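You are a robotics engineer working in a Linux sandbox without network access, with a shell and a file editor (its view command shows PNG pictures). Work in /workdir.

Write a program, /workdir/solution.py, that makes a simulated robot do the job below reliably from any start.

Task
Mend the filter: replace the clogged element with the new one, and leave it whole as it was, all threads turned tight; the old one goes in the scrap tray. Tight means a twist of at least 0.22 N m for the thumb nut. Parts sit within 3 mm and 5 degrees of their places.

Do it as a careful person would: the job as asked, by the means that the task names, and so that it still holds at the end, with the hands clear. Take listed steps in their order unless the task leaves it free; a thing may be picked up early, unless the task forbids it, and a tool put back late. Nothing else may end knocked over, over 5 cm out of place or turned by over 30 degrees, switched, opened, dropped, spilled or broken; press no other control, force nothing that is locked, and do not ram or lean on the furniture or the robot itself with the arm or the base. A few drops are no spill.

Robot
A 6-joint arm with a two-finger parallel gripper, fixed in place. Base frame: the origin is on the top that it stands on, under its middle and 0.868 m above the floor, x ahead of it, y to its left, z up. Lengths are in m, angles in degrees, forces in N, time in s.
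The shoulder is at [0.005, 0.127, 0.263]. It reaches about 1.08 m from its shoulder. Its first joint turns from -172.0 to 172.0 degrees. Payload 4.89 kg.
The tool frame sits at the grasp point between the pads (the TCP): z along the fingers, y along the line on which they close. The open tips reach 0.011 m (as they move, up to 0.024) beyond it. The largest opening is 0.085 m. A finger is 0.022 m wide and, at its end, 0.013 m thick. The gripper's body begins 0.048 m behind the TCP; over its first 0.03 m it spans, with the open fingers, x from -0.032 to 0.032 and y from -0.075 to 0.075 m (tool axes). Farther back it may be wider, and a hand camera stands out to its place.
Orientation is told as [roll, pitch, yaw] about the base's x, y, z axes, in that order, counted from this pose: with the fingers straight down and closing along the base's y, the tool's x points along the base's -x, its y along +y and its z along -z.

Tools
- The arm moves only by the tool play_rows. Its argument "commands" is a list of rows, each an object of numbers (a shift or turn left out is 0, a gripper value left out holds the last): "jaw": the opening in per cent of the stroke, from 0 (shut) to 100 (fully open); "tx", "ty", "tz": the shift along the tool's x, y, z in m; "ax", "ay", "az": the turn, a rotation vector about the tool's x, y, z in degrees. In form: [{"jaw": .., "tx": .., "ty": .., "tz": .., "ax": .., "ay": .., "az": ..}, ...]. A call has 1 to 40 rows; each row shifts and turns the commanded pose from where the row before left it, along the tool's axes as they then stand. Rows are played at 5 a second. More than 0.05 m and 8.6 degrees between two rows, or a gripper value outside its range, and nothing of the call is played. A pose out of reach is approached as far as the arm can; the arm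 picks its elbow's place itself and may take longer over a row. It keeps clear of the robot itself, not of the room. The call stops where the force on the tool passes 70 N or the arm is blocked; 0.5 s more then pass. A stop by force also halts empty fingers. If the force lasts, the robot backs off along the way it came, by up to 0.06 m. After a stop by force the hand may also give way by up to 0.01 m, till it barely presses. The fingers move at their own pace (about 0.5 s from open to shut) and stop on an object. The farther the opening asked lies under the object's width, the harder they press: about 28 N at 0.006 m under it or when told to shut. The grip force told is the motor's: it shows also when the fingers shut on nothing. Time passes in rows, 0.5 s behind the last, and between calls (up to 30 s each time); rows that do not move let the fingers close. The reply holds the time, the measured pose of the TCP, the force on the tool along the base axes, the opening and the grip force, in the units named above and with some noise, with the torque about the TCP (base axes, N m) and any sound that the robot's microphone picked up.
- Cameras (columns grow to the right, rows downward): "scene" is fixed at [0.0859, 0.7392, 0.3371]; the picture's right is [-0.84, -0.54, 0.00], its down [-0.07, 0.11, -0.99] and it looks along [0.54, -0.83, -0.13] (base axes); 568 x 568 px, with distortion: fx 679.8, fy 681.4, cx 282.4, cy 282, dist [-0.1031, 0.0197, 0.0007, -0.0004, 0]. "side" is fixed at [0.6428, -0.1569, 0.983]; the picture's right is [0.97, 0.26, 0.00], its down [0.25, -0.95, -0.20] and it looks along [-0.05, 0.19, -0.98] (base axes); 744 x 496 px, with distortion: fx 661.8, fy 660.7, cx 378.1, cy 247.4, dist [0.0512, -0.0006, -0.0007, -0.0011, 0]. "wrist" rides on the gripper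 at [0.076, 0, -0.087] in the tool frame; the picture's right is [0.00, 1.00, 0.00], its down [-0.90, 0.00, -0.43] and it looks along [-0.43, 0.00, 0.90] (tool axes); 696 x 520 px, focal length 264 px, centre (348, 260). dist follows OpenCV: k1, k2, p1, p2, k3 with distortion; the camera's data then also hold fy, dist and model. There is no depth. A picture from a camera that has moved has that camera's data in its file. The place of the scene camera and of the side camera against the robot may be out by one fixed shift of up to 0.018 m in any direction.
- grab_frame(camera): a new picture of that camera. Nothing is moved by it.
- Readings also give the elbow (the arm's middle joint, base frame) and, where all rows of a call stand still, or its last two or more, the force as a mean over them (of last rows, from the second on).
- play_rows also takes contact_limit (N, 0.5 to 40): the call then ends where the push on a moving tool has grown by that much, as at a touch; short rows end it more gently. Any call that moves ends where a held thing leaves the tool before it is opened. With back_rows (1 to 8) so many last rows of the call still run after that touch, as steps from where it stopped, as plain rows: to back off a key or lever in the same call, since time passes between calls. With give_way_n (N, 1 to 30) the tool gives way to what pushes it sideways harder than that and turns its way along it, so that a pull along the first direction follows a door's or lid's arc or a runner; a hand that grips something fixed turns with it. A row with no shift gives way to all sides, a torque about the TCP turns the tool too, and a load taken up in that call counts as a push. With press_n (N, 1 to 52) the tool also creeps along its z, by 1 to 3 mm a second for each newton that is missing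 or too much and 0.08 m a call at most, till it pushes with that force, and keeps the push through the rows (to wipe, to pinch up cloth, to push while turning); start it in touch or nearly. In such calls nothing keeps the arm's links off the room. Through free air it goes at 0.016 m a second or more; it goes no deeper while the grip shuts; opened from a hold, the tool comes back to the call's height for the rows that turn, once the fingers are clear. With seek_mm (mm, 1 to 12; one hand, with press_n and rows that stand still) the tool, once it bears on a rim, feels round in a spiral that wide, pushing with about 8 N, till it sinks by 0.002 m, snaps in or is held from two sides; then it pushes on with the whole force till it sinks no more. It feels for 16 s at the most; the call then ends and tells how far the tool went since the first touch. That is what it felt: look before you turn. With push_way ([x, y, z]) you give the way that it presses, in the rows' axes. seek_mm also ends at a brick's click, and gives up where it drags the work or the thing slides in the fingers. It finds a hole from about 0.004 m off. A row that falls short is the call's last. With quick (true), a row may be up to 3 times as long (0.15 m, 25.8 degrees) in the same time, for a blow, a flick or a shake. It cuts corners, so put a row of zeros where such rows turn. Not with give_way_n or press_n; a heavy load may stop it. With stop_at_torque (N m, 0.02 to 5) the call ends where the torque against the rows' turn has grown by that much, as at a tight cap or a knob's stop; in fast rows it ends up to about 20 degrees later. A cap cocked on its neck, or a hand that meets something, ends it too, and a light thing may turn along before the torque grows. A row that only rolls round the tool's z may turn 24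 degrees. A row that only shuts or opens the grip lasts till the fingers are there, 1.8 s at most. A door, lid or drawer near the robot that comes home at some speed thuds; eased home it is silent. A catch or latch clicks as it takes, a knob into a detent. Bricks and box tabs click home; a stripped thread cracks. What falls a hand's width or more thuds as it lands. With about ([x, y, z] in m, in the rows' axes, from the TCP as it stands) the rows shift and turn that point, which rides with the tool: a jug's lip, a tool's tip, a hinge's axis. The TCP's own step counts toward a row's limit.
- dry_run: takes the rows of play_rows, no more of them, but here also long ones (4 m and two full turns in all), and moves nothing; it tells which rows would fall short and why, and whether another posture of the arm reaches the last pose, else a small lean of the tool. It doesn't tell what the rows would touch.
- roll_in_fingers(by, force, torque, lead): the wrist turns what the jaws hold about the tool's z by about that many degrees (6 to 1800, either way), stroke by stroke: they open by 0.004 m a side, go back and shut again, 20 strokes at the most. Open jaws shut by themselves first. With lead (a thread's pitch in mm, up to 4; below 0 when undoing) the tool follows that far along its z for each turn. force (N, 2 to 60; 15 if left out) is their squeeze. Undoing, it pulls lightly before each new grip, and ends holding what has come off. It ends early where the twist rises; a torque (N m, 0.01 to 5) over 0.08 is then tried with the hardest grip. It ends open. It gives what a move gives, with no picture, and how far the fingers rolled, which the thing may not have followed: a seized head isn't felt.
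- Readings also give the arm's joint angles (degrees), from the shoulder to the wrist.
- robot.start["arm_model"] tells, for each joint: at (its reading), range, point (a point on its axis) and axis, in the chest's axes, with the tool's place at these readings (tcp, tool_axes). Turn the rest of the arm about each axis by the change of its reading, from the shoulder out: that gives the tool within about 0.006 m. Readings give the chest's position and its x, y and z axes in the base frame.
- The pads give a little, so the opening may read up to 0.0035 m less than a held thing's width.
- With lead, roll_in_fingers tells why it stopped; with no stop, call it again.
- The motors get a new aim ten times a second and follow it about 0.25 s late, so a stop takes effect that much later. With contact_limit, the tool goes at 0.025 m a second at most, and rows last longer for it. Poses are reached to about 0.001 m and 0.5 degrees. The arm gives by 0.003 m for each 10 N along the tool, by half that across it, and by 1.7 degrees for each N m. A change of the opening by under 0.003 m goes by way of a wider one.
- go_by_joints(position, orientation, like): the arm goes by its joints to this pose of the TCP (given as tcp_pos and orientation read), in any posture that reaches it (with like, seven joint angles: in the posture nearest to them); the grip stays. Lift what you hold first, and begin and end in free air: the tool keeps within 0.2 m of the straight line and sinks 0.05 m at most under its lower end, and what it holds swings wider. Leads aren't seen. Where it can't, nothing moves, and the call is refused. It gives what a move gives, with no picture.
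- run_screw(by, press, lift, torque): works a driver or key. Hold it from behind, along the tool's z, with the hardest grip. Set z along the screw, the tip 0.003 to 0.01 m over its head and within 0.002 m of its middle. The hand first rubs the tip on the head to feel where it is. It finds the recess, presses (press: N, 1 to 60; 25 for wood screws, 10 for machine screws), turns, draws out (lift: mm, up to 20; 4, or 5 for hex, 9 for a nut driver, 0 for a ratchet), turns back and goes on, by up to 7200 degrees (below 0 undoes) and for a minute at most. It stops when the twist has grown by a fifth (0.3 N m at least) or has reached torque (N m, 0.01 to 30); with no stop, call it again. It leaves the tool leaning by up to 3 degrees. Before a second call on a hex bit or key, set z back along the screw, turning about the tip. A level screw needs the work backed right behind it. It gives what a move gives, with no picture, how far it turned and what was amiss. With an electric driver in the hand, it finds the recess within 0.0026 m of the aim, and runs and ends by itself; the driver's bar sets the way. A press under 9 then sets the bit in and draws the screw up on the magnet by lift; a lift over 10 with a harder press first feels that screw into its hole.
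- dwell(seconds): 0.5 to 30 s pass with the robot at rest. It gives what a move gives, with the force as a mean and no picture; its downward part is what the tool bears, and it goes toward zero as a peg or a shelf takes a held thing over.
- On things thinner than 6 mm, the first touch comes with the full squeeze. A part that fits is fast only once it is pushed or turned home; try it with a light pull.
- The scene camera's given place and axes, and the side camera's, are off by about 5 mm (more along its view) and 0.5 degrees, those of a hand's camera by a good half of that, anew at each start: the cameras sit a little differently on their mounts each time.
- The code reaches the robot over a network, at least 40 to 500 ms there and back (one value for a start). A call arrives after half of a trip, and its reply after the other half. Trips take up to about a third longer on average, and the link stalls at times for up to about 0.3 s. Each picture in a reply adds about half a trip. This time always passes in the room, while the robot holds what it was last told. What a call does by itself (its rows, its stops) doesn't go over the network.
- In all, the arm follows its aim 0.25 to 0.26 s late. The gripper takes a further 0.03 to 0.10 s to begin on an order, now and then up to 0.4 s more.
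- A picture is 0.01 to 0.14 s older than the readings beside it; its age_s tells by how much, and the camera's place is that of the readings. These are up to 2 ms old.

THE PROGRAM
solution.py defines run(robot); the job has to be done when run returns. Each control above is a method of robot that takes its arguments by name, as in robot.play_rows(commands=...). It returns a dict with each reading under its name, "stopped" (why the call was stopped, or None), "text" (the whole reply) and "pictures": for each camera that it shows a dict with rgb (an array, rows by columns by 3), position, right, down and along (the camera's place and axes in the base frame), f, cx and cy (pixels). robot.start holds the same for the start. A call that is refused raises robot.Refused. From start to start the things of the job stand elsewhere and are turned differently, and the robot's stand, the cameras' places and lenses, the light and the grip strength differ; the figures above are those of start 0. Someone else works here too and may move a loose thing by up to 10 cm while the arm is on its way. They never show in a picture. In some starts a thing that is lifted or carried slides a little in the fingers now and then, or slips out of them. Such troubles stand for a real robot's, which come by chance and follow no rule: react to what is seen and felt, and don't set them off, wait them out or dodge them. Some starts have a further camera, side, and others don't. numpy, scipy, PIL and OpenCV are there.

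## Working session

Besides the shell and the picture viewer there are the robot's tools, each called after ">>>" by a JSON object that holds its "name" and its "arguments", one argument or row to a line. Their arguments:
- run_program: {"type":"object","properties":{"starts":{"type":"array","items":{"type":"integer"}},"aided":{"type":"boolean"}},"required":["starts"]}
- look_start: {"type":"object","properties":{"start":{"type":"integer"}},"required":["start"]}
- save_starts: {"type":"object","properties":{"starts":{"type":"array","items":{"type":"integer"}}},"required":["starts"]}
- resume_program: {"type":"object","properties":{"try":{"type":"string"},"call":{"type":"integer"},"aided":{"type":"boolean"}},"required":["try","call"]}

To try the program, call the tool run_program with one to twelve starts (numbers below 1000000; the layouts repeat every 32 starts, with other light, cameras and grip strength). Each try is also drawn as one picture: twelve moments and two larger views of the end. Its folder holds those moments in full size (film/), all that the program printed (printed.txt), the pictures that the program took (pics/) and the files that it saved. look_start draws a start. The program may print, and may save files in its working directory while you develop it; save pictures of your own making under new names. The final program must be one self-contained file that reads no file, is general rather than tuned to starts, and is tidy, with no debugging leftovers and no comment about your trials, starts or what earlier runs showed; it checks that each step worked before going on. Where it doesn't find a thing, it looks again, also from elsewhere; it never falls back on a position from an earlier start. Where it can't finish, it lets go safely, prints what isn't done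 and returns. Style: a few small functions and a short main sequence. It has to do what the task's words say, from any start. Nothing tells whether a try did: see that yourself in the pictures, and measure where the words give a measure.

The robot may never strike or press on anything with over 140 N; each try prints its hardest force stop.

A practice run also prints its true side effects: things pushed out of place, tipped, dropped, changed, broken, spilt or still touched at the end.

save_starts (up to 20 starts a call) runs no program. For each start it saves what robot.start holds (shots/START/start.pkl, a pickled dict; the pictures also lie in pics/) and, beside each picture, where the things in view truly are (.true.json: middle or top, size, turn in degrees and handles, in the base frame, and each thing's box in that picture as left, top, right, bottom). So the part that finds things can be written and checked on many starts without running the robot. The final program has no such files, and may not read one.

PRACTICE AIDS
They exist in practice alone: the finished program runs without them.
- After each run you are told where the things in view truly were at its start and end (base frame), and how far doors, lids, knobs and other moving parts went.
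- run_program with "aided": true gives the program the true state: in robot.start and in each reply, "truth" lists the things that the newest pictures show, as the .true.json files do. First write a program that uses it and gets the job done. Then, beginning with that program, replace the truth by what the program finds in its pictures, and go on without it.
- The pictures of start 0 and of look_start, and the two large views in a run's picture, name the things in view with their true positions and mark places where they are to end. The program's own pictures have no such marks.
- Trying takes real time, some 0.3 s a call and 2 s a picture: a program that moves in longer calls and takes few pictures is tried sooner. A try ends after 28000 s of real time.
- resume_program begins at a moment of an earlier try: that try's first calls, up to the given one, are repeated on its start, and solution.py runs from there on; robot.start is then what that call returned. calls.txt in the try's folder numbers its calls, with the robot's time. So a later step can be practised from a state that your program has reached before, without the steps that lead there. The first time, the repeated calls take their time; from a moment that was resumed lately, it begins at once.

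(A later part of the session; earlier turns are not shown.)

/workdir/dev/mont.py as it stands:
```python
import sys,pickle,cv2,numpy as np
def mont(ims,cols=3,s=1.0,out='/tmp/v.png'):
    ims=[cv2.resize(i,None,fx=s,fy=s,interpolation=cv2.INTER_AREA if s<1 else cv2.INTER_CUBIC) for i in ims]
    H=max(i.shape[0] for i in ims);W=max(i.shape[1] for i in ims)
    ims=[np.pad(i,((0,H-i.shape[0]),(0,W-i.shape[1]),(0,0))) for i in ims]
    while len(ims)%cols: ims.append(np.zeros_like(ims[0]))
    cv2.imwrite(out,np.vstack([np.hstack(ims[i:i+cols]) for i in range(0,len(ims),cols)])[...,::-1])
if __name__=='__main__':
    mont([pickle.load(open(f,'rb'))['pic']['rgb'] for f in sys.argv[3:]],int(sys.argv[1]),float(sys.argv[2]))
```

```bash
cd /workdir; ls; ls dev src runs | head -100; wc -l src/*; cat dev/build.sh
```

```text
__pycache__
dev
pics
runs
shots
solution.py
src
start0
tab.py
dev:
aid1.py
base.py
build.sh
cal.pkl
crop.py
ed.py
harness.py
lib.py
mont.py
p1.py
p2.py
p3.py
p4.py
p5.py
p6.py
show.sh
summ.py
t1.py
t2.py
t3.py
t4.py
t5.py
t6.py
t7.py
x1.py

runs:
002_start1
004_start0
005_start25
006_start25
007_start25
008_start1
008_start11
008_start14
008_start5
008_start6
008_start9
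009_start11
010_start34
010_start35
010_start39
010_start43
010_start45
010_start47
010_start48
010_start49
010_start50
010_start52
010_start54
010_start62
011_start0
011_start47
012_start0
013_start0
014_start0

src:
a_head.py
b_see.py
c_bench.py
d_arm.py
e_job.py
   51 src/a_head.py
  173 src/b_see.py
   34 src/c_bench.py
  115 src/d_arm.py
  344 src/e_job.py
  717 total
#!/bin/bash
cd /workdir; cat src/[a-x]_*.py "$@" > solution.py; python -m py_compile solution.py && wc -l solution.py
```

```bash
cd /workdir; cat src/a_head.py src/b_see.py
```

```text
"""Mend the filter: nut off, bowl off, swap the element, bowl on, nut on and tight."""
from collections import namedtuple

import cv2
import numpy as np
from scipy import ndimage
from scipy.spatial.transform import Rotation

UP = np.array([0., 0., 1.])
ANY_WAY, SIDEWAYS = np.eye(6), np.eye(6)[:2]
RANDOM = np.random.default_rng(0)

# Every part is a cylinder. Its pose is six numbers: its middle and the way to its top.
# seat: the height of its middle on the filter; grip: how far over its middle the pads bear.
Part = namedtuple('Part', 'name radius height seat grip colour')
NUT = Part('thumb nut', .017, .021, .1165, .0035, 'red')
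BOWL = Part('bowl', .027, .066, .073, .014, 'blue')
OLD = Part('clogged element', .0203, .054, .067, .012, 'brown')
NEW = Part('new element', .0203, .054, .067, .012, 'pleats')
FILTER = Part('filter', .027, .127, NUT.seat, 0, 'red')  # all of it, placed by its nut
STUD_TOP, NUT_LOOSE, BASE_TOP, BASE_RADIUS = .117, .124, .045, .052
TRAY_SIZE, TRAY_FLOOR, TRAY_RIM = np.array([.13, .1]), .004, .022
PITCH, TWIST = 1.25, .33  # the nut's thread in mm; the twist to give it in N m


class Trouble(Exception):
    """A step didn't work."""


def unit(v):
    return v / (np.linalg.norm(v, axis=-1, keepdims=True) + 1e-9)


def at(place, z):
    return np.array([place[0], place[1], z])


def upright(place, z):
    return np.r_[at(place, z), UP]


def half_height(part, poses):
    """How far a part reaches below its middle."""
    up = np.minimum(np.abs(poses[..., 5]), 1)
    return up * part.height / 2 + np.sqrt(1 - up ** 2) * part.radius


def circle(n):
    turn = np.arange(n) * 2 * np.pi / n
    return np.stack([np.cos(turn), np.sin(turn)], 1)


# ---------------------------------------------------------------- seeing

def colour_maps(rgb):
    """How much each pixel looks like each material, judged against the grey of the room."""
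    rgb = cv2.GaussianBlur(rgb.astype(np.float32), (0, 0), .6)
    level = rgb.mean(2)
    grey = (np.ptp(rgb, axis=2) < .3 * level) & (level > np.percentile(level, 60))
    r, g, b = np.moveaxis(rgb / np.median(rgb[grey], axis=0) + .04, 2, 0)
    light = np.log((r + g + b) / 3)
    warm, tint = (r - b) / (r + b), np.ptp([r, g, b], axis=0) / (r + g + b)
    redness = np.maximum(r - g - np.abs(g - b), 0)
    red = np.clip(redness / (r + g) / .2 - .4, 0, 1)
    pale = np.clip(2 - tint / .05, 0, 1) * np.clip(3 + light / .4, 0, 1)
    grain = np.abs(light - cv2.GaussianBlur(light, (0, 0), 1.5))
    maps = dict(light=light, red=red, redness=redness, pale=pale, blue=np.clip(-warm, 0, .4),
                yellow=np.clip((g - b) / (g + b) / .25, 0, 1) * (r > g),
                tray=np.clip((g - b) / (g + b) / .1 - 3, 0, 1) * (r > g),
                brown=np.clip(2 - np.abs(warm - .23) / .09, 0, 1) * np.clip(-light / .2, 0, 1) * (1 - red),
                pleats=cv2.erode(pale, np.ones((3, 3))) * np.clip(grain / .04 - .5, 0, 1))
    return {name: m.astype(np.float32) for name, m in maps.items()}


class View:
    """A picture, and the camera that took it."""

    def __init__(self, picture, shift=(0, 0, 0)):
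        self.axes = np.array([picture[k] for k in ('right', 'down', 'along')])
        self.eye = picture['position'] + np.dot(shift, self.axes)
        self.focal = np.array([picture['f'], picture.get('fy', picture['f'])])
        self.centre = np.array([picture['cx'], picture['cy']])
        rgb = picture['rgb']
        if picture.get('dist') is not None:
            lens = np.diag([*self.focal, 1.])
            lens[:2, 2] = self.centre
            rgb = cv2.undistort(rgb, lens, np.array(picture['dist'], float))
        self.maps = colour_maps(rgb)
        self.blurred = {}

    def project(self, points):
        q = (points - self.eye) @ self.axes.T
        return (q[..., :2] / np.maximum(q[..., 2:], .01) * self.focal + self.centre).astype(np.float32)

    def read(self, name, pixels, blur=0):
        if (name, blur) not in self.blurred:
            self.blurred[name, blur] = cv2.GaussianBlur(self.maps[name], (0, 0), blur + .01)
        return cv2.remap(self.blurred[name, blur], np.ascontiguousarray(pixels, np.float32), None, cv2.INTER_LINEAR)

    def places_of(self, name, heights):
        """Points at these heights behind pixels drawn by how much they show of a colour."""
        weight = self.maps[name].astype(float) ** 2 + 1e-9
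        row, column = np.unravel_index(RANDOM.choice(weight.size, len(heights), p=weight.ravel() / weight.sum()), weight.shape)
        rays = np.c_[(np.c_[column, row] - self.centre) / self.focal, np.ones(len(row))] @ self.axes
        return self.eye + rays * ((heights - self.eye[2]) / np.minimum(rays[:, 2], -.01))[:, None]


class Outline:
    """The outline in a view of a disc or a cylinder on a part's axis, for many poses at once."""

    def __init__(self, view, poses, blur, radius, *heights):
        ways = circle(12 if blur > 1 else 28)
        middle, axis = poses[:, None, :3], poses[:, None, 3:]
        side = unit(np.cross(axis, view.eye - middle + 1e-6))
        rim = radius * (ways[:, :1] * side + ways[:, 1:] * np.cross(axis, side))
        corners = view.project(np.concatenate([middle + h * axis + rim for h in heights], 1))
        self.middle = corners.mean(1, keepdims=True)
        if len(heights) > 1:
            corners = np.take_along_axis(corners, (corners @ ways.T.astype(np.float32)).argmax(1)[..., None], 1)
        edges = np.roll(corners, -1, 1) - corners
        self.points = np.concatenate([corners + t * edges for t in (.17, .5, .83)], 1)
        edges = np.tile(edges, (1, 3, 1))
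        length = np.linalg.norm(edges, axis=2) + 1e-6
        normal = edges[..., ::-1] * np.float32([1, -1]) / length[..., None]
        self.out = normal * np.sign((normal * (self.points - self.middle)).sum(2, keepdims=True))
        self.weight, self.view, self.blur = length / length.sum(1, keepdims=True), view, blur

    def mean(self, values):
        return (values * self.weight).sum(1)

    def beside(self, name, steps):
        return self.view.read(name, self.points + steps * (1 + self.blur) * self.out, self.blur)

    def step(self, name):
        return self.beside(name, -1) - self.beside(name, 1)

    def ridge(self, name):
        wide = 3 / (1 + self.blur / 4)
        return (self.beside(name, 0) - (self.beside(name, -wide) + self.beside(name, wide)) / 2) * (1 + self.blur / 2)

    def within(self, name, *shares):
        return np.mean([self.mean(self.view.read(name, self.middle + s * (self.points - self.middle))) for s in shares], 0)


def likeness(part, view, poses, blur):
    """From 0 to about 1: how well the part at each of these poses explains the picture."""
    def outline(radius, *heights):
        return Outline(view, poses, blur, radius, *heights)

    facing = (unit(view.eye - poses[:, :3]) * poses[:, 3:]).sum(1)
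    top = part.height / 2
    if part is FILTER:
        below = poses - np.r_[UP, 0, 0, 0] * (NUT.seat - BOWL.seat)
        return likeness(NUT, view, poses, blur) * np.sqrt(likeness(BOWL, view, below, blur))
    if part is NUT:
        knob, collar = outline(part.radius, top - .013, top - .001), outline(.007, -top, -top + .003)
        brass = np.where(facing < .35, collar.within('yellow', .7), collar.within('red', .7))
        edge = knob.mean(np.tanh(knob.step('redness') / .3) * (1 - knob.beside('red', 2.5)))
        return edge * (.2 + .5 * knob.within('red', .8) + .4 * brass)
    if part is BOWL:
        bands = [outline(.0282, height) for height in (-.0213, .0254)]
        blue = [band.mean(np.tanh(band.ridge('blue') / .04)) for band in bands]
        dark = sum(band.mean(np.tanh(-band.ridge('light') / .2)) for band in bands)
        return np.sqrt(np.prod(np.maximum(blue, 1e-3), 0)) * (.7 + .3 * dark)
    end = np.sign(facing)[:, None, None] * top
    body, cap, hole = outline(part.radius, -top, top), outline(part.radius, end), outline(.01, end)
    end_on = np.minimum(np.abs(facing) * 1.5, 1)
    bore = end_on * hole.mean(np.tanh(-hole.step('light') / .6))
    if part is OLD:
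        return body.mean(body.step('brown')) * body.within('brown', .5, .8) * (1 + .3 * bore)
    edges = sum(o.mean(np.tanh(np.abs(o.step('light')) / .1)) for o in (body, cap)) / 2
    return edges * body.within('pale', .7, .9) * (.3 + bore + 1.5 * (1 - end_on) * body.within('pleats', .3, .6))


FLOOR = .001
def refine(part, views, poses, spread, ways=ANY_WAY):
    """Improve the best of these poses by ever smaller random steps; gives a pose and its likeness."""
    def score(poses, size):
        blurs = [round(min(3, max(size, FLOOR) * v.focal[0] / np.linalg.norm(v.eye - poses[0, :3]) / 2)) for v in views]
        return np.mean([likeness(part, v, poses, blur) for v, blur in zip(views, blurs)], 0)

    poses = np.atleast_2d(poses)
    for size in np.geomspace(spread, .0002, 16):
        poses = poses[np.argsort(-score(poses, size))[:max(3, int(size * 2e4))]]
        steps = RANDOM.normal(size=(len(poses), max(20, 300 // len(poses)), len(ways))) @ ways * size
        steps[:, 0] = 0
        tried = poses[:, None] + steps * np.repeat([.7, 30], 3)
        tried[..., 3:] = unit(tried[..., 3:])
        scores = score(tried.reshape(-1, 6), size).reshape(len(poses), -1)
        poses = tried[np.arange(len(poses)), scores.argmax(1)]
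    return poses[scores.max(1).argmax()], scores.max()


def spot_filter(view, count=8000):
    """The likeliest pose of the whole filter in one picture, and its likeness."""
    places = view.places_of(FILTER.colour, np.full(count, FILTER.seat))
    places = places[np.linalg.norm(places, axis=1) < 1.1]
    return refine(FILTER, [view], np.c_[places, np.tile(UP, (len(places), 1))], .004, SIDEWAYS)


def spot(part, views, guess, count=12000):
    """The likeliest pose of a part in these views, standing, lying or leaning, and its likeness."""
    seeds = [guess]
    for view in views:
        axes = np.c_[RANDOM.normal(size=(count, 2)), RANDOM.choice([0, 0, 0, 0, 1e3, -1e3], count)]
        poses = np.c_[np.zeros((count, 3)), unit(axes)]
        raised = RANDOM.choice([0, 0, 0, .02, .05, part.seat], count) * RANDOM.random(count)
        poses[:, :3] = view.places_of(part.colour, half_height(part, poses) + raised)
        poses[:, :2] += RANDOM.normal(size=(count, 2)) * part.radius * .7
        seeds.append(poses[np.linalg.norm(poses[:, :2] - guess[:2], axis=1) < .4])
    return settle(part, views, *refine(part, views, np.vstack(seeds), .006))


def settle(part, views, pose, score):
    """Prefer a pose in which the part rests plainly, if that explains the views about as well."""
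    level = unit(at(pose[3:], 0) + 1e-6)
    rests = [(np.r_[at(pose, part.height / 2), way * UP], SIDEWAYS) for way in (1, -1)]
    rests += [(np.r_[at(pose, part.radius), way * level], ANY_WAY[[0, 1, 3, 4]]) for way in (1, -1)]
    if pose[2] > part.height / 2 + .02:
        rests = [(upright(pose, pose[2]), ANY_WAY[:3])]
    rest = max((refine(part, views, guess, .003, ways) for guess, ways in rests), key=lambda fit: fit[1])
    pose, score = rest if rest[1] > .88 * score else (pose, score)
    return (np.r_[pose[:3], pose[3:] * np.copysign(1, pose[5])] if part in (OLD, NEW) else pose), score
```

```bash
cd /workdir; cat src/c_bench.py src/d_arm.py
```

```text
class Bench:
    """The bench around the filter in cells of 2 mm: how clear each is, and how near to the brink."""

    def __init__(self, origin, views):
        steps = np.arange(-200, 200) * .002
        self.cells = at(origin, 0) + np.stack([*np.meshgrid(steps, steps, indexing='ij'), np.zeros((400, 400))], 2)
        self.bare = np.any([self.bare_in(view) for view in views], 0)
        self.clearance = ndimage.distance_transform_edt(self.bare) * .002
        pale = np.max([view.read('pale', view.project(self.cells)) for view in views], 0)
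        self.brink = cv2.GaussianBlur(1 - pale, (0, 0), 40)

    def bare_in(self, view):
        """The widest stretch of pale, even surface."""
        pixels = view.project(self.cells)
        light = cv2.medianBlur(view.read('light', pixels), 3)
        edges = np.abs(light - cv2.GaussianBlur(light, (0, 0), 1.5)) > .035
        even = ndimage.binary_opening((view.read('pale', pixels) > .5) & ~edges, iterations=2)
        patches, _ = ndimage.label(even)
        return patches == np.argmax(np.bincount(patches.ravel(), np.ravel(even)))

    def index(self, points):
        cell = np.clip(((points - self.cells[0, 0]) / .002).round().astype(int), 0, 399)
        return cell[..., 0], cell[..., 1]

    def tray_in(self, view):
        """The corners of the yellow tray, or None."""
        cells = self.cells + TRAY_RIM * UP
        patches, _ = ndimage.label(ndimage.binary_closing(view.read('tray', view.project(cells)) > .5))
        for patch in np.argsort(-np.bincount(patches.ravel())[1:])[:3]:
            box = cv2.minAreaRect(cells[patches == patch + 1][:, :2].astype(np.float32))
            if np.abs(np.sort(box[1])[::-1] - TRAY_SIZE).max() < .015:
                return cv2.boxPoints(box)


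# ---------------------------------------------------------------- moving

SHOULDER = np.array([.06, 0, .263])
# The ways the tool may point to look at something, and the ways to hold a part: its pose in the tool's axes.
LEANS = np.array([np.r_[way * np.sin(lean), -np.cos(lean)] for lean in np.radians(range(0, 50, 5)) for way in circle(12)])
HOLDS = np.array([[x, 0, z, np.sin(pitch), 0, -np.cos(pitch)] for pitch in np.radians(range(-140, 141, 10))
                  for x in (0, -.007, .007) for z in (.01, .013, .016, .019)])
# Balls that stand for the hand (x, y, z, radius), and how far each goes out with the fingers.
HAND = np.array([[x, y * .006, .0165, .006, y] for x in (-.006, .006) for y in (-1, 1)]
                + [[0, y * out, z, r, y] for out, z, r in ((.008, -.005, .012), (.016, -.035, .016)) for y in (-1, 1)]
                + [[0, y * .053, -.065, .022, 0] for y in (-1, 1)]
                + [[0, 0, -.085, .04, 0], [0, 0, -.16, .045, 0], [.076, 0, -.1, .03, 0], [-.06, 0, -.1, .03, 0]])
Posture = namedtuple('Posture', 'pan lift stretch link wrist')


def posture(tcp, along):
    """How the arm stands with the tool at these places, pointing these ways."""
    hub = tcp - .242 * along - SHOULDER
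    pan = np.arctan2(hub[..., 1], hub[..., 0]) - np.arcsin(np.minimum(.134 / np.hypot(hub[..., 0], hub[..., 1]), 1))
    left = np.stack([-np.sin(pan), np.cos(pan), 0 * pan], -1)
    link = unit(np.cross(left, along))
    forearm = hub + .1 * link - .134 * left
    stretch = np.linalg.norm(forearm, axis=-1)
    lift = np.arccos(forearm[..., 2] / stretch) - np.arccos(np.clip((stretch ** 2 + .027) / .85 / stretch, -1, 1))
    wrist = np.stack([hub, hub + .1 * link, forearm], -2) + SHOULDER
    return Posture(np.degrees(pan), np.degrees(lift), stretch, link, wrist)


def tool_axes(tcp, along, roll):
    """The tool's axes where it points along a way and its last joint reads roll."""
    link, roll = posture(tcp, along).link, np.radians(roll)[..., None]
    x = np.cos(roll) * link + np.sin(roll) * np.cross(along, link)
    return np.stack([x, np.cross(along, x), along], -1)


def roll_of(tcp, axes):
    link = posture(tcp, axes[..., 2]).link
    return np.degrees(np.arctan2(-(axes[..., 1] * link).sum(-1), (axes[..., 0] * link).sum(-1)))


def carried(hold, tcp, axes):
    """The pose of a part that is held so."""
    return np.concatenate([tcp + axes @ hold[:3], axes @ hold[3:]], -1)


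def hands(holds, pose):
    """For each hold and each turn about the part's axis: the TCP and tool axes that give it this pose."""
    def frame(axis, side):
        return np.stack(np.broadcast_arrays(np.cross(side, axis), side, axis), -1)

    side = unit(np.cross(pose[3:], UP + 1e-3))
    sides = circle(24) @ [side, np.cross(pose[3:], side)]
    axes = frame(pose[3:], sides) @ frame(holds[:, 3:], [0, 1, 0]).transpose(0, 2, 1)[:, None]
    return pose[:3] - (axes @ holds[:, None, :3, None])[..., 0], axes


class Arm:
    """Moves by poses in the base frame, and keeps track of the commanded pose."""

    def __init__(self, robot):
        self.robot = robot
        self.call('dwell', seconds=.5)
        self.aim = self.tcp, self.axes

    def call(self, name, **arguments):
        try:
            reply = getattr(self.robot, name)(**arguments)
        except self.robot.Refused as refusal:
            raise Trouble(refusal)
        self.tcp, self.gap, self.reply = np.array(reply['tcp_pos']), reply['finger_gap'], reply
        self.axes = Rotation.from_euler('xyz', reply['orientation'], degrees=True).as_matrix() * [-1, 1, -1]
        return reply['stopped'] or ''

    def rows(self, poses, step):
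        tcp, axes = self.aim
        for next_tcp, next_axes in poses:
            turn = Rotation.from_matrix(axes.T @ next_axes).as_rotvec(degrees=True)
            count = int(max(np.linalg.norm(next_tcp - tcp) / step, np.linalg.norm(turn) / 8.5)) + 1
            for _ in range(count):
                yield dict(zip(('tx', 'ty', 'tz', 'ax', 'ay', 'az'), (np.r_[(next_tcp - tcp) @ axes, turn] / count).tolist()))
                axes = axes @ Rotation.from_rotvec(turn / count, degrees=True).as_matrix()
            tcp = next_tcp

    def follow(self, poses, step=.035, **options):
        """Go through these poses; False where a touch ended it first."""
        rows = list(self.rows(poses, step))
        for first in range(0, len(rows), 40):
            stopped = self.call('play_rows', commands=rows[first:first + 40], **options)
            if stopped:
                self.aim = self.tcp, self.axes
                if 'as much as was asked' in stopped:
                    return False
                raise Trouble(stopped)
        tcp, axes = poses[-1]
        miss = Rotation.from_matrix(axes.T @ self.axes)
        self.aim = tcp + .3 * (self.tcp - tcp), axes @ (miss ** .3).as_matrix()
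        return True

    def shift(self, by, **options):
        return self.follow([(self.aim[0] + by, self.aim[1])], **options)

    def lower(self, z, force):
        """Feel down to this height; False where a touch ended it first."""
        return self.shift((z - self.aim[0][2]) * UP, step=.004, contact_limit=force)

    def open_to(self, gap):
        self.call('play_rows', commands=[{'jaw': min(100, gap / .00085)}, {}])

    def roll(self, by, **options):
        """Turn the nut stroke by stroke; tells why that stopped."""
        stopped = self.call('roll_in_fingers', by=by, lead=PITCH * np.sign(by), **options)
        self.aim = self.tcp, self.axes
        return stopped
```

```bash
cd /workdir; cat src/e_job.py
```

```text
# ---------------------------------------------------------------- the job

SEEN = .4  # the likeness at which a part counts as seen


def over(value, limit):
    return np.maximum(value - limit, 0)


def opening(part):
    return 2 * part.radius + .022


class Job:
    """What the robot knows of the bench, and the things it can do there."""

    def __init__(self, robot):
        self.arm = Arm(robot)
        self.camera_shift = np.zeros(3)
        self.filter = self.bench = self.tray = self.held = None
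        self.where = {}

    # -- keeping clear of things

    def obstacles(self, but):
        """Upright cylinders (x, y, radius, top) for the bench, the filter, the tray's walls and the parts."""
        found = [[0, 0, 9, 0], [*self.filter[:2], BASE_RADIUS, BASE_TOP]]
        for part, pose in self.where.items():
            for end in (-1, 1) if part is not but else ():
                place = pose[:3] + end * pose[3:] * part.height / 4
                found.append([*place[:2], part.radius, pose[2] + half_height(part, pose)])
        if self.tray is not None:
            for a, b in zip(self.tray, np.roll(self.tray, 1, 0)):
                found += [[*place, .004, TRAY_RIM] for place in np.linspace(a, b, 7, endpoint=False)]
        return np.array(found + [[*self.filter[:2], .004, STUD_TOP]])

    def overlaps(self, tcp, axes, gap, but=None):
        """By how much each piece of hand, wrist and load reaches into each obstacle: sideways, and from above."""
        balls = HAND[:, :3] + np.outer(HAND[:, 4], [0, gap / 2, 0])
        places = [tcp[..., None, :] + balls @ np.swapaxes(axes, -1, -2), posture(tcp, axes[..., 2]).wrist]
        wide = tall = np.r_[HAND[:, 3], .06, .06, .06]
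        if self.held:
            part, hold = self.held
            load = carried(hold, tcp, axes)
            places.append(load[..., None, :3])
            wide, tall = np.r_[wide, part.radius + .005], np.r_[tall, half_height(part, load).max()]
        places, things = np.concatenate(places, -2).astype(np.float32), self.obstacles(but).astype(np.float32)
        room = np.hypot(places[..., :1] - things[:, 0], places[..., 1:2] - things[:, 1]) - things[:, 2]
        clutter = self.bench.clearance[self.bench.index(places)] if self.bench else np.ones(places.shape[:-1])
        room = np.concatenate([room, clutter[..., None]], -1)
        return wide[:, None] - room, np.r_[things[:, 3], .03] + tall[:, None] - places[..., 2:]

    def strain(self, tcp, axes):
        """How awkward these poses are for the arm; over 5 is out of the question."""
        along = axes[..., 2]
        arm, raised = posture(tcp, along), posture(tcp * [1, 1, 0] + .19 * UP, along)
        lean, roll = np.degrees(np.arccos(np.clip(-along[..., 2], -1, 1))), np.abs(roll_of(tcp, axes))
        # The elbow juts out to the left, where no camera looks: keep it in the lane that leads to the filter.
        astray = (arm.pan - posture(self.filter, -UP).pan + 180) % 360 - 180
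        lane = over(astray, np.where((raised.lift > 3) & (raised.lift < 28), 2, 12))
        return (lean / 50 + roll / 500 + lane / 8 + over(lean, 55) + over(roll, 150)
                + 1000 * over(np.maximum(arm.stretch, raised.stretch), .785))

    def costs(self, part, holds, pose):
        """For each hold, the best way of the hand to have a part at this pose: cost, TCP and tool axes."""
        tcp, axes = hands(holds, pose)
        cost = self.strain(tcp, axes)
        fit = cost < max(5, cost.min() + 1)
        sideways, down = self.overlaps(tcp[fit], axes[fit], opening(part), but=part)
        bumps = np.minimum(sideways + .004, down + .003)[:, :len(HAND) + 3].clip(0).max(1)
        cost[fit] += 800 * bumps[:, :-1].max(1) + 30 * bumps[:, -1]
        best = np.arange(len(holds)), cost.argmin(1)
        return cost[best], tcp[best], axes[best]

    def travel(self, tcp, axes):
        """Rise clear of everything, cross over and stop at this pose or above it."""
        ends = [np.r_[p, a[:, 2], roll_of(p, a)] for p, a in (self.arm.aim, (tcp, axes))]
        count = int(max(np.abs(ends[1] - ends[0]) / np.repeat([.025, .12, 7.5], [3, 3, 1]))) + 2
        way = np.linspace(*ends, count)
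        places, turns = way[:, :3], tool_axes(way[:, :3], unit(way[:, 3:6]), way[:, 6])
        sideways, down = self.overlaps(places, turns, self.arm.gap, but=self.held and self.held[0])
        rise = np.where(sideways > -.012, down + .012, 0).max((1, 2)).clip(0)
        places[:, 2] = ndimage.maximum_filter1d(places[:, 2] + rise, 3)
        self.arm.follow(list(zip(places, turns)))

    # -- looking

    def picture(self):
        return View(self.arm.robot.grab_frame(camera='wrist')['pictures']['wrist'], self.camera_shift)

    def look(self, point, distance, rolls=(-40, 40), aside=.04):
        """Pictures of a point from several sides, with the hand this far from it."""
        views = []
        if self.arm.gap < .08:
            self.arm.open_to(1)
        for roll in sorted(rolls, reverse=bool(roll_of(*self.arm.aim) > 0)):
            axes = tool_axes(point - distance * LEANS, LEANS, np.full(len(LEANS), roll))
            tcp = point - distance * LEANS + aside * axes[..., 0]
            best = self.strain(tcp, axes).argmin()
            self.travel(tcp[best], axes[best])
            views.append(self.picture())
        return views

    def swing(self, bearing):
        """Face a bearing with the upper arm upright, so that the elbow sweeps the least room."""
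        now = np.arctan2(*(self.arm.tcp - SHOULDER)[1::-1])
        turns = np.linspace(now, bearing, int(abs(bearing - now) / .1) + 2)
        places = SHOULDER + np.c_[.505 * np.cos(turns), .505 * np.sin(turns), np.full(len(turns), .08)]
        rolls = np.linspace(roll_of(*self.arm.aim), -15, len(turns))
        self.arm.follow(list(zip(places, tool_axes(places, np.tile(-UP, (len(turns), 1)), rolls))))

    def find_filter(self):
        """Take hints from the fixed cameras, and let the hand's camera decide."""
        hints = sorted((spot_filter(View(p)) for p in self.arm.robot.start['pictures'].values()), key=lambda hint: -hint[1])
        places = [pose[:3] for pose, score in hints if score > .06] + [self.arm.tcp]
        bearings = [np.arctan2(*(place - SHOULDER)[1::-1]) for place in places]
        for bearing in bearings + [bearings[-1] + turn for turn in (-.25, -.5, -.75, .25, .5, .75)]:
            self.swing(bearing)
            pose, score = spot_filter(self.picture())
            if score > .1:
                self.swing(np.arctan2(*(pose[:3] - SHOULDER)[1::-1]))
                return at(pose, 0)
        raise Trouble('the filter is not to be seen')

    def calibrate(self):
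        """See the nut from three sides: that gives the filter's axis and how the camera sits on the hand."""
        views = self.look(at(self.filter, NUT.seat), .035, (-85, 0, 85), aside=0)
        fits = [refine(NUT, [view], self.where[NUT], .006, ANY_WAY[:3]) for view in views]
        if min(score for _, score in fits) < SEEN:
            raise Trouble('the thumb nut is not on the filter')
        rule = np.vstack([np.c_[np.eye(3)[:, :2], -view.axes.T] for view in views])
        found = np.linalg.lstsq(rule, np.hstack([pose[:3] - NUT.seat * UP for pose, _ in fits]), rcond=None)[0]
        self.set_filter(found)
        self.camera_shift += found[2:]

    def set_filter(self, place):
        self.filter = at(place, 0)
        self.where.update({part: upright(place, part.seat) for part in (NUT, BOWL, OLD)})

    def survey(self):
        self.set_filter(self.find_filter())
        self.travel(at(self.filter, .3), self.arm.aim[1])
        self.set_filter(spot_filter(self.picture())[0])
        self.calibrate()
        views = self.look(self.filter, .3, (-85, 85), aside=0)
        self.bench = Bench(self.filter, views)
        self.find_tray(views)
        self.where[NEW] = spot(NEW, views, upright(self.filter + .1, NEW.height / 2))[0]

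    def lookouts(self, first):
        """Places to look from: over a first guess, then over the filter and along the bench."""
        ahead = unit(at(self.filter - SHOULDER, 0))
        return [at(first, 0)] + [self.filter + far * ahead for far in (0, .15, -.15, .3)]

    def find_tray(self, views=()):
        for place in self.lookouts(self.filter if self.tray is None else self.tray.mean(0)):
            for corners in map(self.bench.tray_in, views):
                if corners is not None:
                    self.tray = corners
                    return
            views = self.look(place, .22, (-60, 60))
        raise Trouble('the scrap tray is not to be seen')

    def find(self, part):
        """The part's pose: look closely where it should be, else search the bench for it."""
        def closely(guess):
            return spot(part, self.look(guess[:3], .11), guess)

        guess = self.where.pop(part)
        for place in [None] + self.lookouts(guess):
            pose = guess if place is None else spot(part, self.look(place, .26, (-70, 70)), upright(place, .03))[0]
            seen, score = closely(pose)
            if score > SEEN / 2 and np.linalg.norm(seen[:3] - pose[:3]) > .03:
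                seen, score = closely(seen)
            if score > SEEN:
                self.where[part] = seen
                return seen
        self.where[part] = guess
        raise Trouble(f'the {part.name} is not to be seen')

    # -- where things are to go

    def on_filter(self, pose):
        return np.linalg.norm(pose[:2] - self.filter[:2]) < .006 and pose[2] > BASE_TOP

    def seated(self, part, pose):
        low, high = part.seat, NUT_LOOSE if part is NUT else part.seat
        return self.on_filter(pose) and pose[5] > .99 and low - .003 < pose[2] < high + .003

    def parked(self, part, pose):
        return pose[5] > .98 and pose[2] < part.height / 2 + .005 and np.linalg.norm(pose[:3] - self.filter) > .075

    def scrapped(self, part, pose):
        self.find_tray([self.picture()])
        inside = cv2.pointPolygonTest(self.tray, pose[:2].tolist(), True)
        return inside > .015 and pose[2] - half_height(part, pose) < TRAY_FLOOR + .008

    def free_place(self, part, near):
        """A bare place on the bench with room for the fingers: close by, and well away from the brink."""
        places = self.bench.cells[::4, ::4].reshape(-1, 3)
        things = self.obstacles(part)[1:]
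        room = (np.linalg.norm(places[:, None, :2] - things[:, :2], axis=2) - things[:, 2]).min(1)
        room = np.minimum(room, self.bench.clearance[self.bench.index(places)])
        tcp, along = places + .05 * UP, np.tile(-UP, (len(places), 1))
        cost = (100 * over(part.radius + .03, room) + 4 * np.linalg.norm(places[:, :2] - near[:2], axis=1)
                + 3 * self.bench.brink[self.bench.index(places)] + .05 * RANDOM.random(len(places))
                + self.strain(tcp, tool_axes(tcp, along, np.zeros(len(places)))))
        return places[cost.argmin()]

    def resting(self, part, place):
        """The poses in which a part can be left at a place, each with its demerit."""
        inward = unit(at(SHOULDER - place, 0))
        standing = [(np.r_[place + part.height / 2 * UP, way * UP], 0) for way in ((1, -1) if part in (OLD, NEW) else (1,))]
        return standing + [(np.r_[place + part.radius * UP, Rotation.from_rotvec(turn * UP).apply(inward)], 0 if part is OLD else 4 + abs(turn))
                           for turn in (0, -.8, .8)]

    def goals(self, part, pose, goal):
        """Where to take a part next. One that doesn't stand upright is stood up on the bench first."""
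        if goal == 'tray':
            return self.resting(part, at(self.tray.mean(0), TRAY_FLOOR))
        if goal == 'filter' and pose[5] > .98 and pose[2] < part.height / 2 + .03:
            return [(upright(self.filter, NUT_LOOSE if part is NUT else part.seat), 0)]
        return self.resting(part, self.free_place(part, pose))

    # -- handling

    def pick(self, part, pose, goals):
        """Grip a part in the way that best suits both its pose and one of the goals."""
        holds = HOLDS - np.c_[part.grip * HOLDS[:, 3:], np.zeros((len(HOLDS), 3))]
        cost, tcp, axes = self.costs(part, holds, pose)
        cost += np.min([self.costs(part, holds, goal)[0] + demerit for goal, demerit in goals], 0)
        best = (cost + 30 * np.hypot(HOLDS[:, 0], HOLDS[:, 2] - .01) + .02 * RANDOM.random(len(cost))).argmin()
        hold, tcp, axes = holds[best], tcp[best], axes[best]
        self.arm.open_to(opening(part))
        self.travel(tcp, axes)
        seen, score = (pose, 1) if self.seated(part, pose) else refine(part, [self.picture()], pose, .003, SIDEWAYS)
        if score < SEEN * .75:
            raise Trouble(f'the {part.name} has moved')
        seen = upright(self.filter, pose[2]) if self.seated(part, pose) else seen
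        self.arm.follow([(at(tcp + (seen - pose)[:3], self.arm.aim[0][2]), axes)])
        if not self.arm.lower(tcp[2], 5):
            raise Trouble(f'something is in the way of the fingers at the {part.name}')
        hold = np.r_[(seen[:3] - self.arm.tcp) @ self.arm.axes * [1, 0, 1], hold[3:]]
        if part is NUT and self.seated(part, pose):
            self.unscrew()
        self.arm.open_to(0)
        if abs(self.arm.gap - 2 * part.radius) > .004:
            raise Trouble(f'the fingers missed the {part.name}')
        self.held = part, hold

    def unscrew(self):
        if not any('come off' in self.arm.roll(-1800, force=25) for _ in range(6)):
            raise Trouble('the thumb nut does not come off')

    def check_hold(self):
        """See how the part sits in the fingers now."""
        part, hold = self.held
        if self.arm.gap < part.radius:
            raise Trouble(f'the {part.name} has slipped out')
        tcp, axes = self.arm.tcp, self.arm.axes
        seen, score = refine(part, [self.picture()], carried(hold, tcp, axes), .004, np.c_[axes.T[::2], np.zeros((2, 3))])
        seen = np.r_[(seen[:3] - tcp) @ axes, hold[3:]]
        if score > SEEN * .75 and np.linalg.norm(seen - hold) > .0025:
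            self.held = part, seen

    def put(self, goals):
        """Carry the held part to the best of the goals, feel it down there and let go."""
        part, hold = self.held
        plans = [(*self.costs(part, hold[None], goal), goal, demerit) for goal, demerit in goals]
        _, (tcp,), (axes,), goal, _ = min(plans, key=lambda plan: plan[0][0] + plan[4])
        self.where[part] = goal
        self.travel(tcp, axes)
        self.check_hold()
        for _ in range(4):
            error = goal[:3] - carried(self.held[1], self.arm.tcp, self.arm.axes)[:3]
            self.arm.shift(at(error, .003))
            self.arm.lower(self.arm.tcp[2] + error[2] - .009, 4)
            short = carried(self.held[1], self.arm.tcp, self.arm.axes)[2] - goal[2]
            if short < .0025:
                break
        if short > (.003 if part is NUT and self.on_filter(goal) else .02):
            raise Trouble(f'the {part.name} does not go down')
        self.let_go()

    def let_go(self):
        part, self.held = self.held and self.held[0], None
        self.arm.open_to(opening(part) if part else self.arm.gap + .02)
        self.arm.shift(UP * max(.02, .15 - self.arm.tcp[2]))

    def recover(self):
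        """After a trouble: set down what is still held, and get the hand clear."""
        try:
            if self.held and self.arm.gap > self.held[0].radius:
                return self.put(self.resting(self.held[0], self.free_place(self.held[0], self.arm.tcp)))
        except Trouble:
            self.arm.lower(.02, 4)
        self.let_go()
        self.arm.call('dwell', seconds=2)

    def bring(self, part, goal):
        """Move a part to the 'bench', the 'tray' or the 'filter', until it is seen to be there."""
        there = dict(bench=self.parked, tray=self.scrapped, filter=self.seated)[goal]
        for _ in range(10):
            pose = self.find(part)
            if there(part, pose):
                return
            try:
                goals = self.goals(part, pose, goal)
                self.pick(part, pose, goals)
                self.put(goals)
            except Trouble as trouble:
                print(f'{part.name}: {trouble}; trying again')
                self.recover()
        raise Trouble(f'the {part.name} could not be brought to the {goal}')

    def tighten(self):
        """Screw the nut down till the wrist feels the twist, and see that it is home."""
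        tcp = at(self.filter, self.where[NUT][2] + .0175)
        self.arm.open_to(opening(NUT))
        self.travel(tcp, tool_axes(tcp, -UP, np.array(0)))
        self.arm.lower(tcp[2], 5)
        tight = any('torque asked' in self.arm.roll(1800, force=20, torque=TWIST) for _ in range(6))
        self.let_go()
        return tight and abs(self.find(NUT)[2] - NUT.seat) < .003


def run(robot):
    job = Job(robot)
    steps = [('finding the things', job.survey),
             ('taking the nut off', lambda: job.bring(NUT, 'bench')),
             ('taking the bowl off', lambda: job.bring(BOWL, 'bench')),
             ('scrapping the clogged element', lambda: job.bring(OLD, 'tray')),
             ('fitting the new element', lambda: job.bring(NEW, 'filter')),
             ('fitting the bowl', lambda: job.bring(BOWL, 'filter')),
             ('fitting the nut', lambda: job.bring(NUT, 'filter')),
             ('tightening the nut', job.tighten)]
    for done, (_, step) in enumerate(steps):
        try:
            step()
        except Trouble as trouble:
            job.recover()
            return print(f'Stopped: {trouble}. Not done:', ', '.join(name for name, _ in steps[done:]))
    print('The filter is mended.')
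```

```bash
cd /workdir; cat dev/harness.py dev/lib.py dev/ed.py; cat dev/t7.py dev/t2.py
```

```text
# ======== dev harness
import pickle, time, traceback, json as _json
LOG = open('log.txt', 'w', buffering=1)
def log(*a): print(*a, file=LOG)
TN = {'thumb nut': NUT, 'filter bowl': BOWL, 'clogged element': OLD, 'element': NEW}
TRUTH = {}; PICS = []; CALLS = [0]
def mm(v): return np.round(np.asarray(v) * 1000, 1).tolist()
def r3(v): return np.round(np.asarray(v, float), 3).tolist()
class Proxy:
    def __init__(s, r): s.r = r; s.start = r.start; s.Refused = r.Refused; s.note(r.start)
    def note(s, r):
        for t in r.get('truth') or []:
            if t['name'] in TN and 'centre' in t: TRUTH[TN[t['name']]] = t
    def __getattr__(s, name):
        def f(**k):
            r = getattr(s.r, name)(**k); CALLS[0] += 1; s.note(r)
            if name == 'grab_frame':
                p = r['pictures'][k['camera']]; PICS.append(CALLS[0])
                _json.dump(dict(shift=list(JOB[0].camera_shift) if JOB else None, truth=[t for t in r.get('truth') or [] if t['name'] in TN]), open(f'f{CALLS[0]:03d}.json', 'w'))
            else:
                log(f' {CALLS[0]}', name[:4], {a: b for a, b in k.items() if a != 'commands'} or '', len(k.get('commands', [])), 't', r['time'], r['tcp_pos'], r['orientation'], 'F', r['force'], r['ft_torque'][2], 'gap', r['finger_gap'], 'j', [r['joint angles'][i] for i in (0, 1, 6)], r.get('heard', ''), r.get('fingers rolled', ''), (r['stopped'] or '')[:90])
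            return r
        return f
JOB = []
def tr(part, pose):
    t = TRUTH.get(part)
    return f"err {mm(pose[:3] - t['centre'])} tilt {np.degrees(np.arccos(np.clip(pose[5], -1, 1))):.0f}/{t['tilt']}" if t else ''
_spot = spot
def spot(part, views, guess, **k):
    t = time.time(); pose, score = _spot(part, views, guess, **k)
    log('SPOT', part.name, PICS[-len(views):], r3(pose), round(float(score), 2), tr(part, pose), f'{time.time() - t:.0f}s'); return pose, score
_refine = refine
def refine(part, views, poses, spread, ways=ANY_WAY):
    pose, score = _refine(part, views, poses, spread, ways)
    import sys
    who = sys._getframe(1).f_code.co_name
    if who in ('pick', 'check_hold', 'spot_filter', 'calibrate', 'sighted'):
        log('FIT', who, part.name, PICS[-1:], mm(pose[:3] - np.atleast_2d(poses)[0, :3]) if who != 'spot_filter' else r3(pose[:2]), round(float(score), 2), tr(part, pose))
    return pose, score
def wrap(name, show):
    f = getattr(Job, name)
    def g(self, *a, **k):
        if not JOB: JOB.append(self)
        try: r = f(self, *a, **k)
        except Trouble as e: log('TROUBLE in', name, str(e)[:100]); raise
        log(name.upper(), show(self, a, r)); return r
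    setattr(Job, name, g)
wrap('survey', lambda s, a, r: (r3(s.filter), 'shift', mm(s.camera_shift), tr(NUT, s.where[NUT])))
wrap('find_filter', lambda s, a, r: r3(r))
wrap('pick', lambda s, a, r: (a[0].name, 'hold', r3(s.held[1]), tr(a[0], carried(s.held[1], s.arm.tcp, s.arm.axes))))
wrap('put', lambda s, a, r: r3(a[0][0][0]))
wrap('bring', lambda s, a, r: (a[0].name, a[1], 'DONE'))
wrap('tighten', lambda s, a, r: r)
_run = run
def run(robot):
    try: _run(Proxy(robot))
    except Exception: log(traceback.format_exc()); raise
import sys,glob,pickle,json,time,os,numpy as np,cv2
os.chdir('/workdir'); sys.path.insert(0,'dev')
from mont import mont
for f in sorted(glob.glob('src/[a-x]_*.py')): exec(compile(open(f).read(),f,'exec'),globals())
TN={'thumb nut':NUT,'filter bowl':BOWL,'clogged element':OLD,'element':NEW}
def load(f):
    d=pickle.load(open(f,'rb')); d['T']={TN[t['name']]:t for t in d['truth'] or [] if t['name'] in TN}; return d
def draw(im,view,part,pose,col=(0,255,0),k=1,o=(0,0)):
    pose=np.atleast_2d(pose)
    rings={NUT:[(NUT.radius,.0105),(NUT.radius,-.003),(.007,-.0105)],BOWL:[(.0282,-.0213),(.0282,.0254),(.006,.033)]}.get(part,[(.0203,.027),(.0203,-.027),(.01,.027)])
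    for r,h in rings:
        for p in Outline(view,pose,0,r,h).points[0][:28]: cv2.circle(im,tuple(np.round((p-o+.5)*k-.5).astype(int).tolist()),1,col,-1)
def crop(pic,view,part,pose,S=240,half=None,show=True):
    u=view.project(pose[:3]); s=max(8,int(view.focal[0]*(half or part.height*.5+part.radius*.9)/np.linalg.norm(view.eye-pose[:3])))
    x,y=int(np.clip(u[0],0,695)),int(np.clip(u[1],0,519)); im=np.pad(pic['rgb'],((300,300),(300,300),(0,0)))[y+300-s:y+300+s,x+300-s:x+300+s]
    im=cv2.resize(im,(S,S),interpolation=cv2.INTER_CUBIC)
    if show: draw(im,view,part,pose,k=S/2/s,o=np.array([x-s,y-s]))
    return im
CAL=pickle.load(open('dev/cal.pkl','rb'))
def cview(f):
    d=load(f); p=d['pic']; r=os.path.dirname(f); ax=np.array([p[k] for k in ('right','down','along')])
    return d,View(p,CAL[r] if r in CAL and 'scene' not in f else (0,0,0))
def shot(run,n):
    run=run if run.startswith('runs') else 'runs/'+run
    k=sorted(glob.glob(run+'/f[0-9]*.json')).index(f'{run}/f{n:03d}.json'); f=sorted(glob.glob(run+'/pics/*_wrist.png'),key=lambda f:int(os.path.basename(f).split('_')[0]))[k+1]
    p=json.load(open(f[:-3]+'json')); p['rgb']=cv2.imread(f)[...,::-1].copy()
    m=json.load(open(f'{run}/f{n:03d}.json')); T={TN[t['name']]:t for t in m['truth']}
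    return p,View(p,m['shift'] or (0,0,0)),T
def gray(m,k=255): return np.repeat(np.clip(m*k,0,255).astype(np.uint8)[...,None],3,2)
def sub(f,*pairs):
    f='/workdir/'+f; s=open(f).read()
    for a,b in zip(pairs[::2],pairs[1::2]):
        assert s.count(a)==1,(s.count(a),a)
        s=s.replace(a,b)
    open(f,'w').write(s)
def between(f,a,b,new):
    f='/workdir/'+f; s=open(f).read(); i=s.index(a); j=s.index(b,i) if b else len(s)
    open(f,'w').write(s[:i]+new+s[j:])
exec(open('/workdir/dev/lib.py').read())
D={}
for r in list(CAL):
    for pat,part,i in (('cal',NUT,1),('cal',NUT,3),('near_nut',NUT,-1),('held_nut',NUT,-1),('near_bowl',BOWL,0),('near_bowl',BOWL,-1),('held_bowl',BOWL,-1),('near_element',NEW,1),('held_element',NEW,1)):
        fs=sorted(glob.glob(r+f'/s*{pat}.pkl'))
        if len(fs)<=i or not fs: continue
        d,v=cview(fs[i])
        if part not in d['T']: continue
        c=np.r_[d['T'][part]['centre'],UP]
        for FLOOR in (0,.001):
            p,s=refine(part,[v],c,.003,ANY_WAY[:3]); e=v.axes@(p-c)[:3]*1000
            D.setdefault((pat,i,FLOOR),[]).append(np.r_[e,s])
for k,R in D.items(): print(k,np.round(np.mean(R,0),2),np.round(np.std(R,0)[:3],1),'min',np.round(np.min(R,0)[3],2))
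exec(open('/workdir/dev/lib.py').read())
NUT=NUT._replace(radius=float(sys.argv[1]))
out={};X=[]
for r in sorted(glob.glob('runs/010_*')+glob.glob('runs/008_*')):
    fs=sorted(glob.glob(r+'/s*cal.pkl'))
    if len(fs)<4: continue
    A=[];B=[];S=[]
    for f in fs:
        d=load(f); v=View(d['pic']); p0=np.r_[[t for t in d['truth'] if t['name']=='thumb nut'][0]['centre'][:2],.1165,UP]
        p,sc=refine(NUT,[v],p0,.004,(1,1,1,0,0,0)); S.append(sc)
        A.append(np.c_[np.eye(3)[:,:2],-v.axes.T]); B.append((p-p0)[:3])
    res=[]
    for sel in (range(4),(1,2,3)):
        a=np.vstack([A[i] for i in sel]); b=np.hstack([B[i] for i in sel])
        x=np.linalg.lstsq(a,b,rcond=None)[0]; res.append(x)
        if len(res)==1: rr=(a@x-b).reshape(-1,3)
    out[r]=res[1][2:]; X.append(np.r_[res[1],rr[0,2]])
    if len(sys.argv)>2: print(r[5:],np.round(res[0]*1000,1),'res',np.round(np.abs(rr).max(1)*1000,1),'|',np.round(res[1]*1000,1),np.round(S,2))
print(np.round(np.mean(X,0)*1000,2),np.round(np.std(X,0)*1000,2))
pickle.dump(out,open('dev/cal.pkl','wb'))
```

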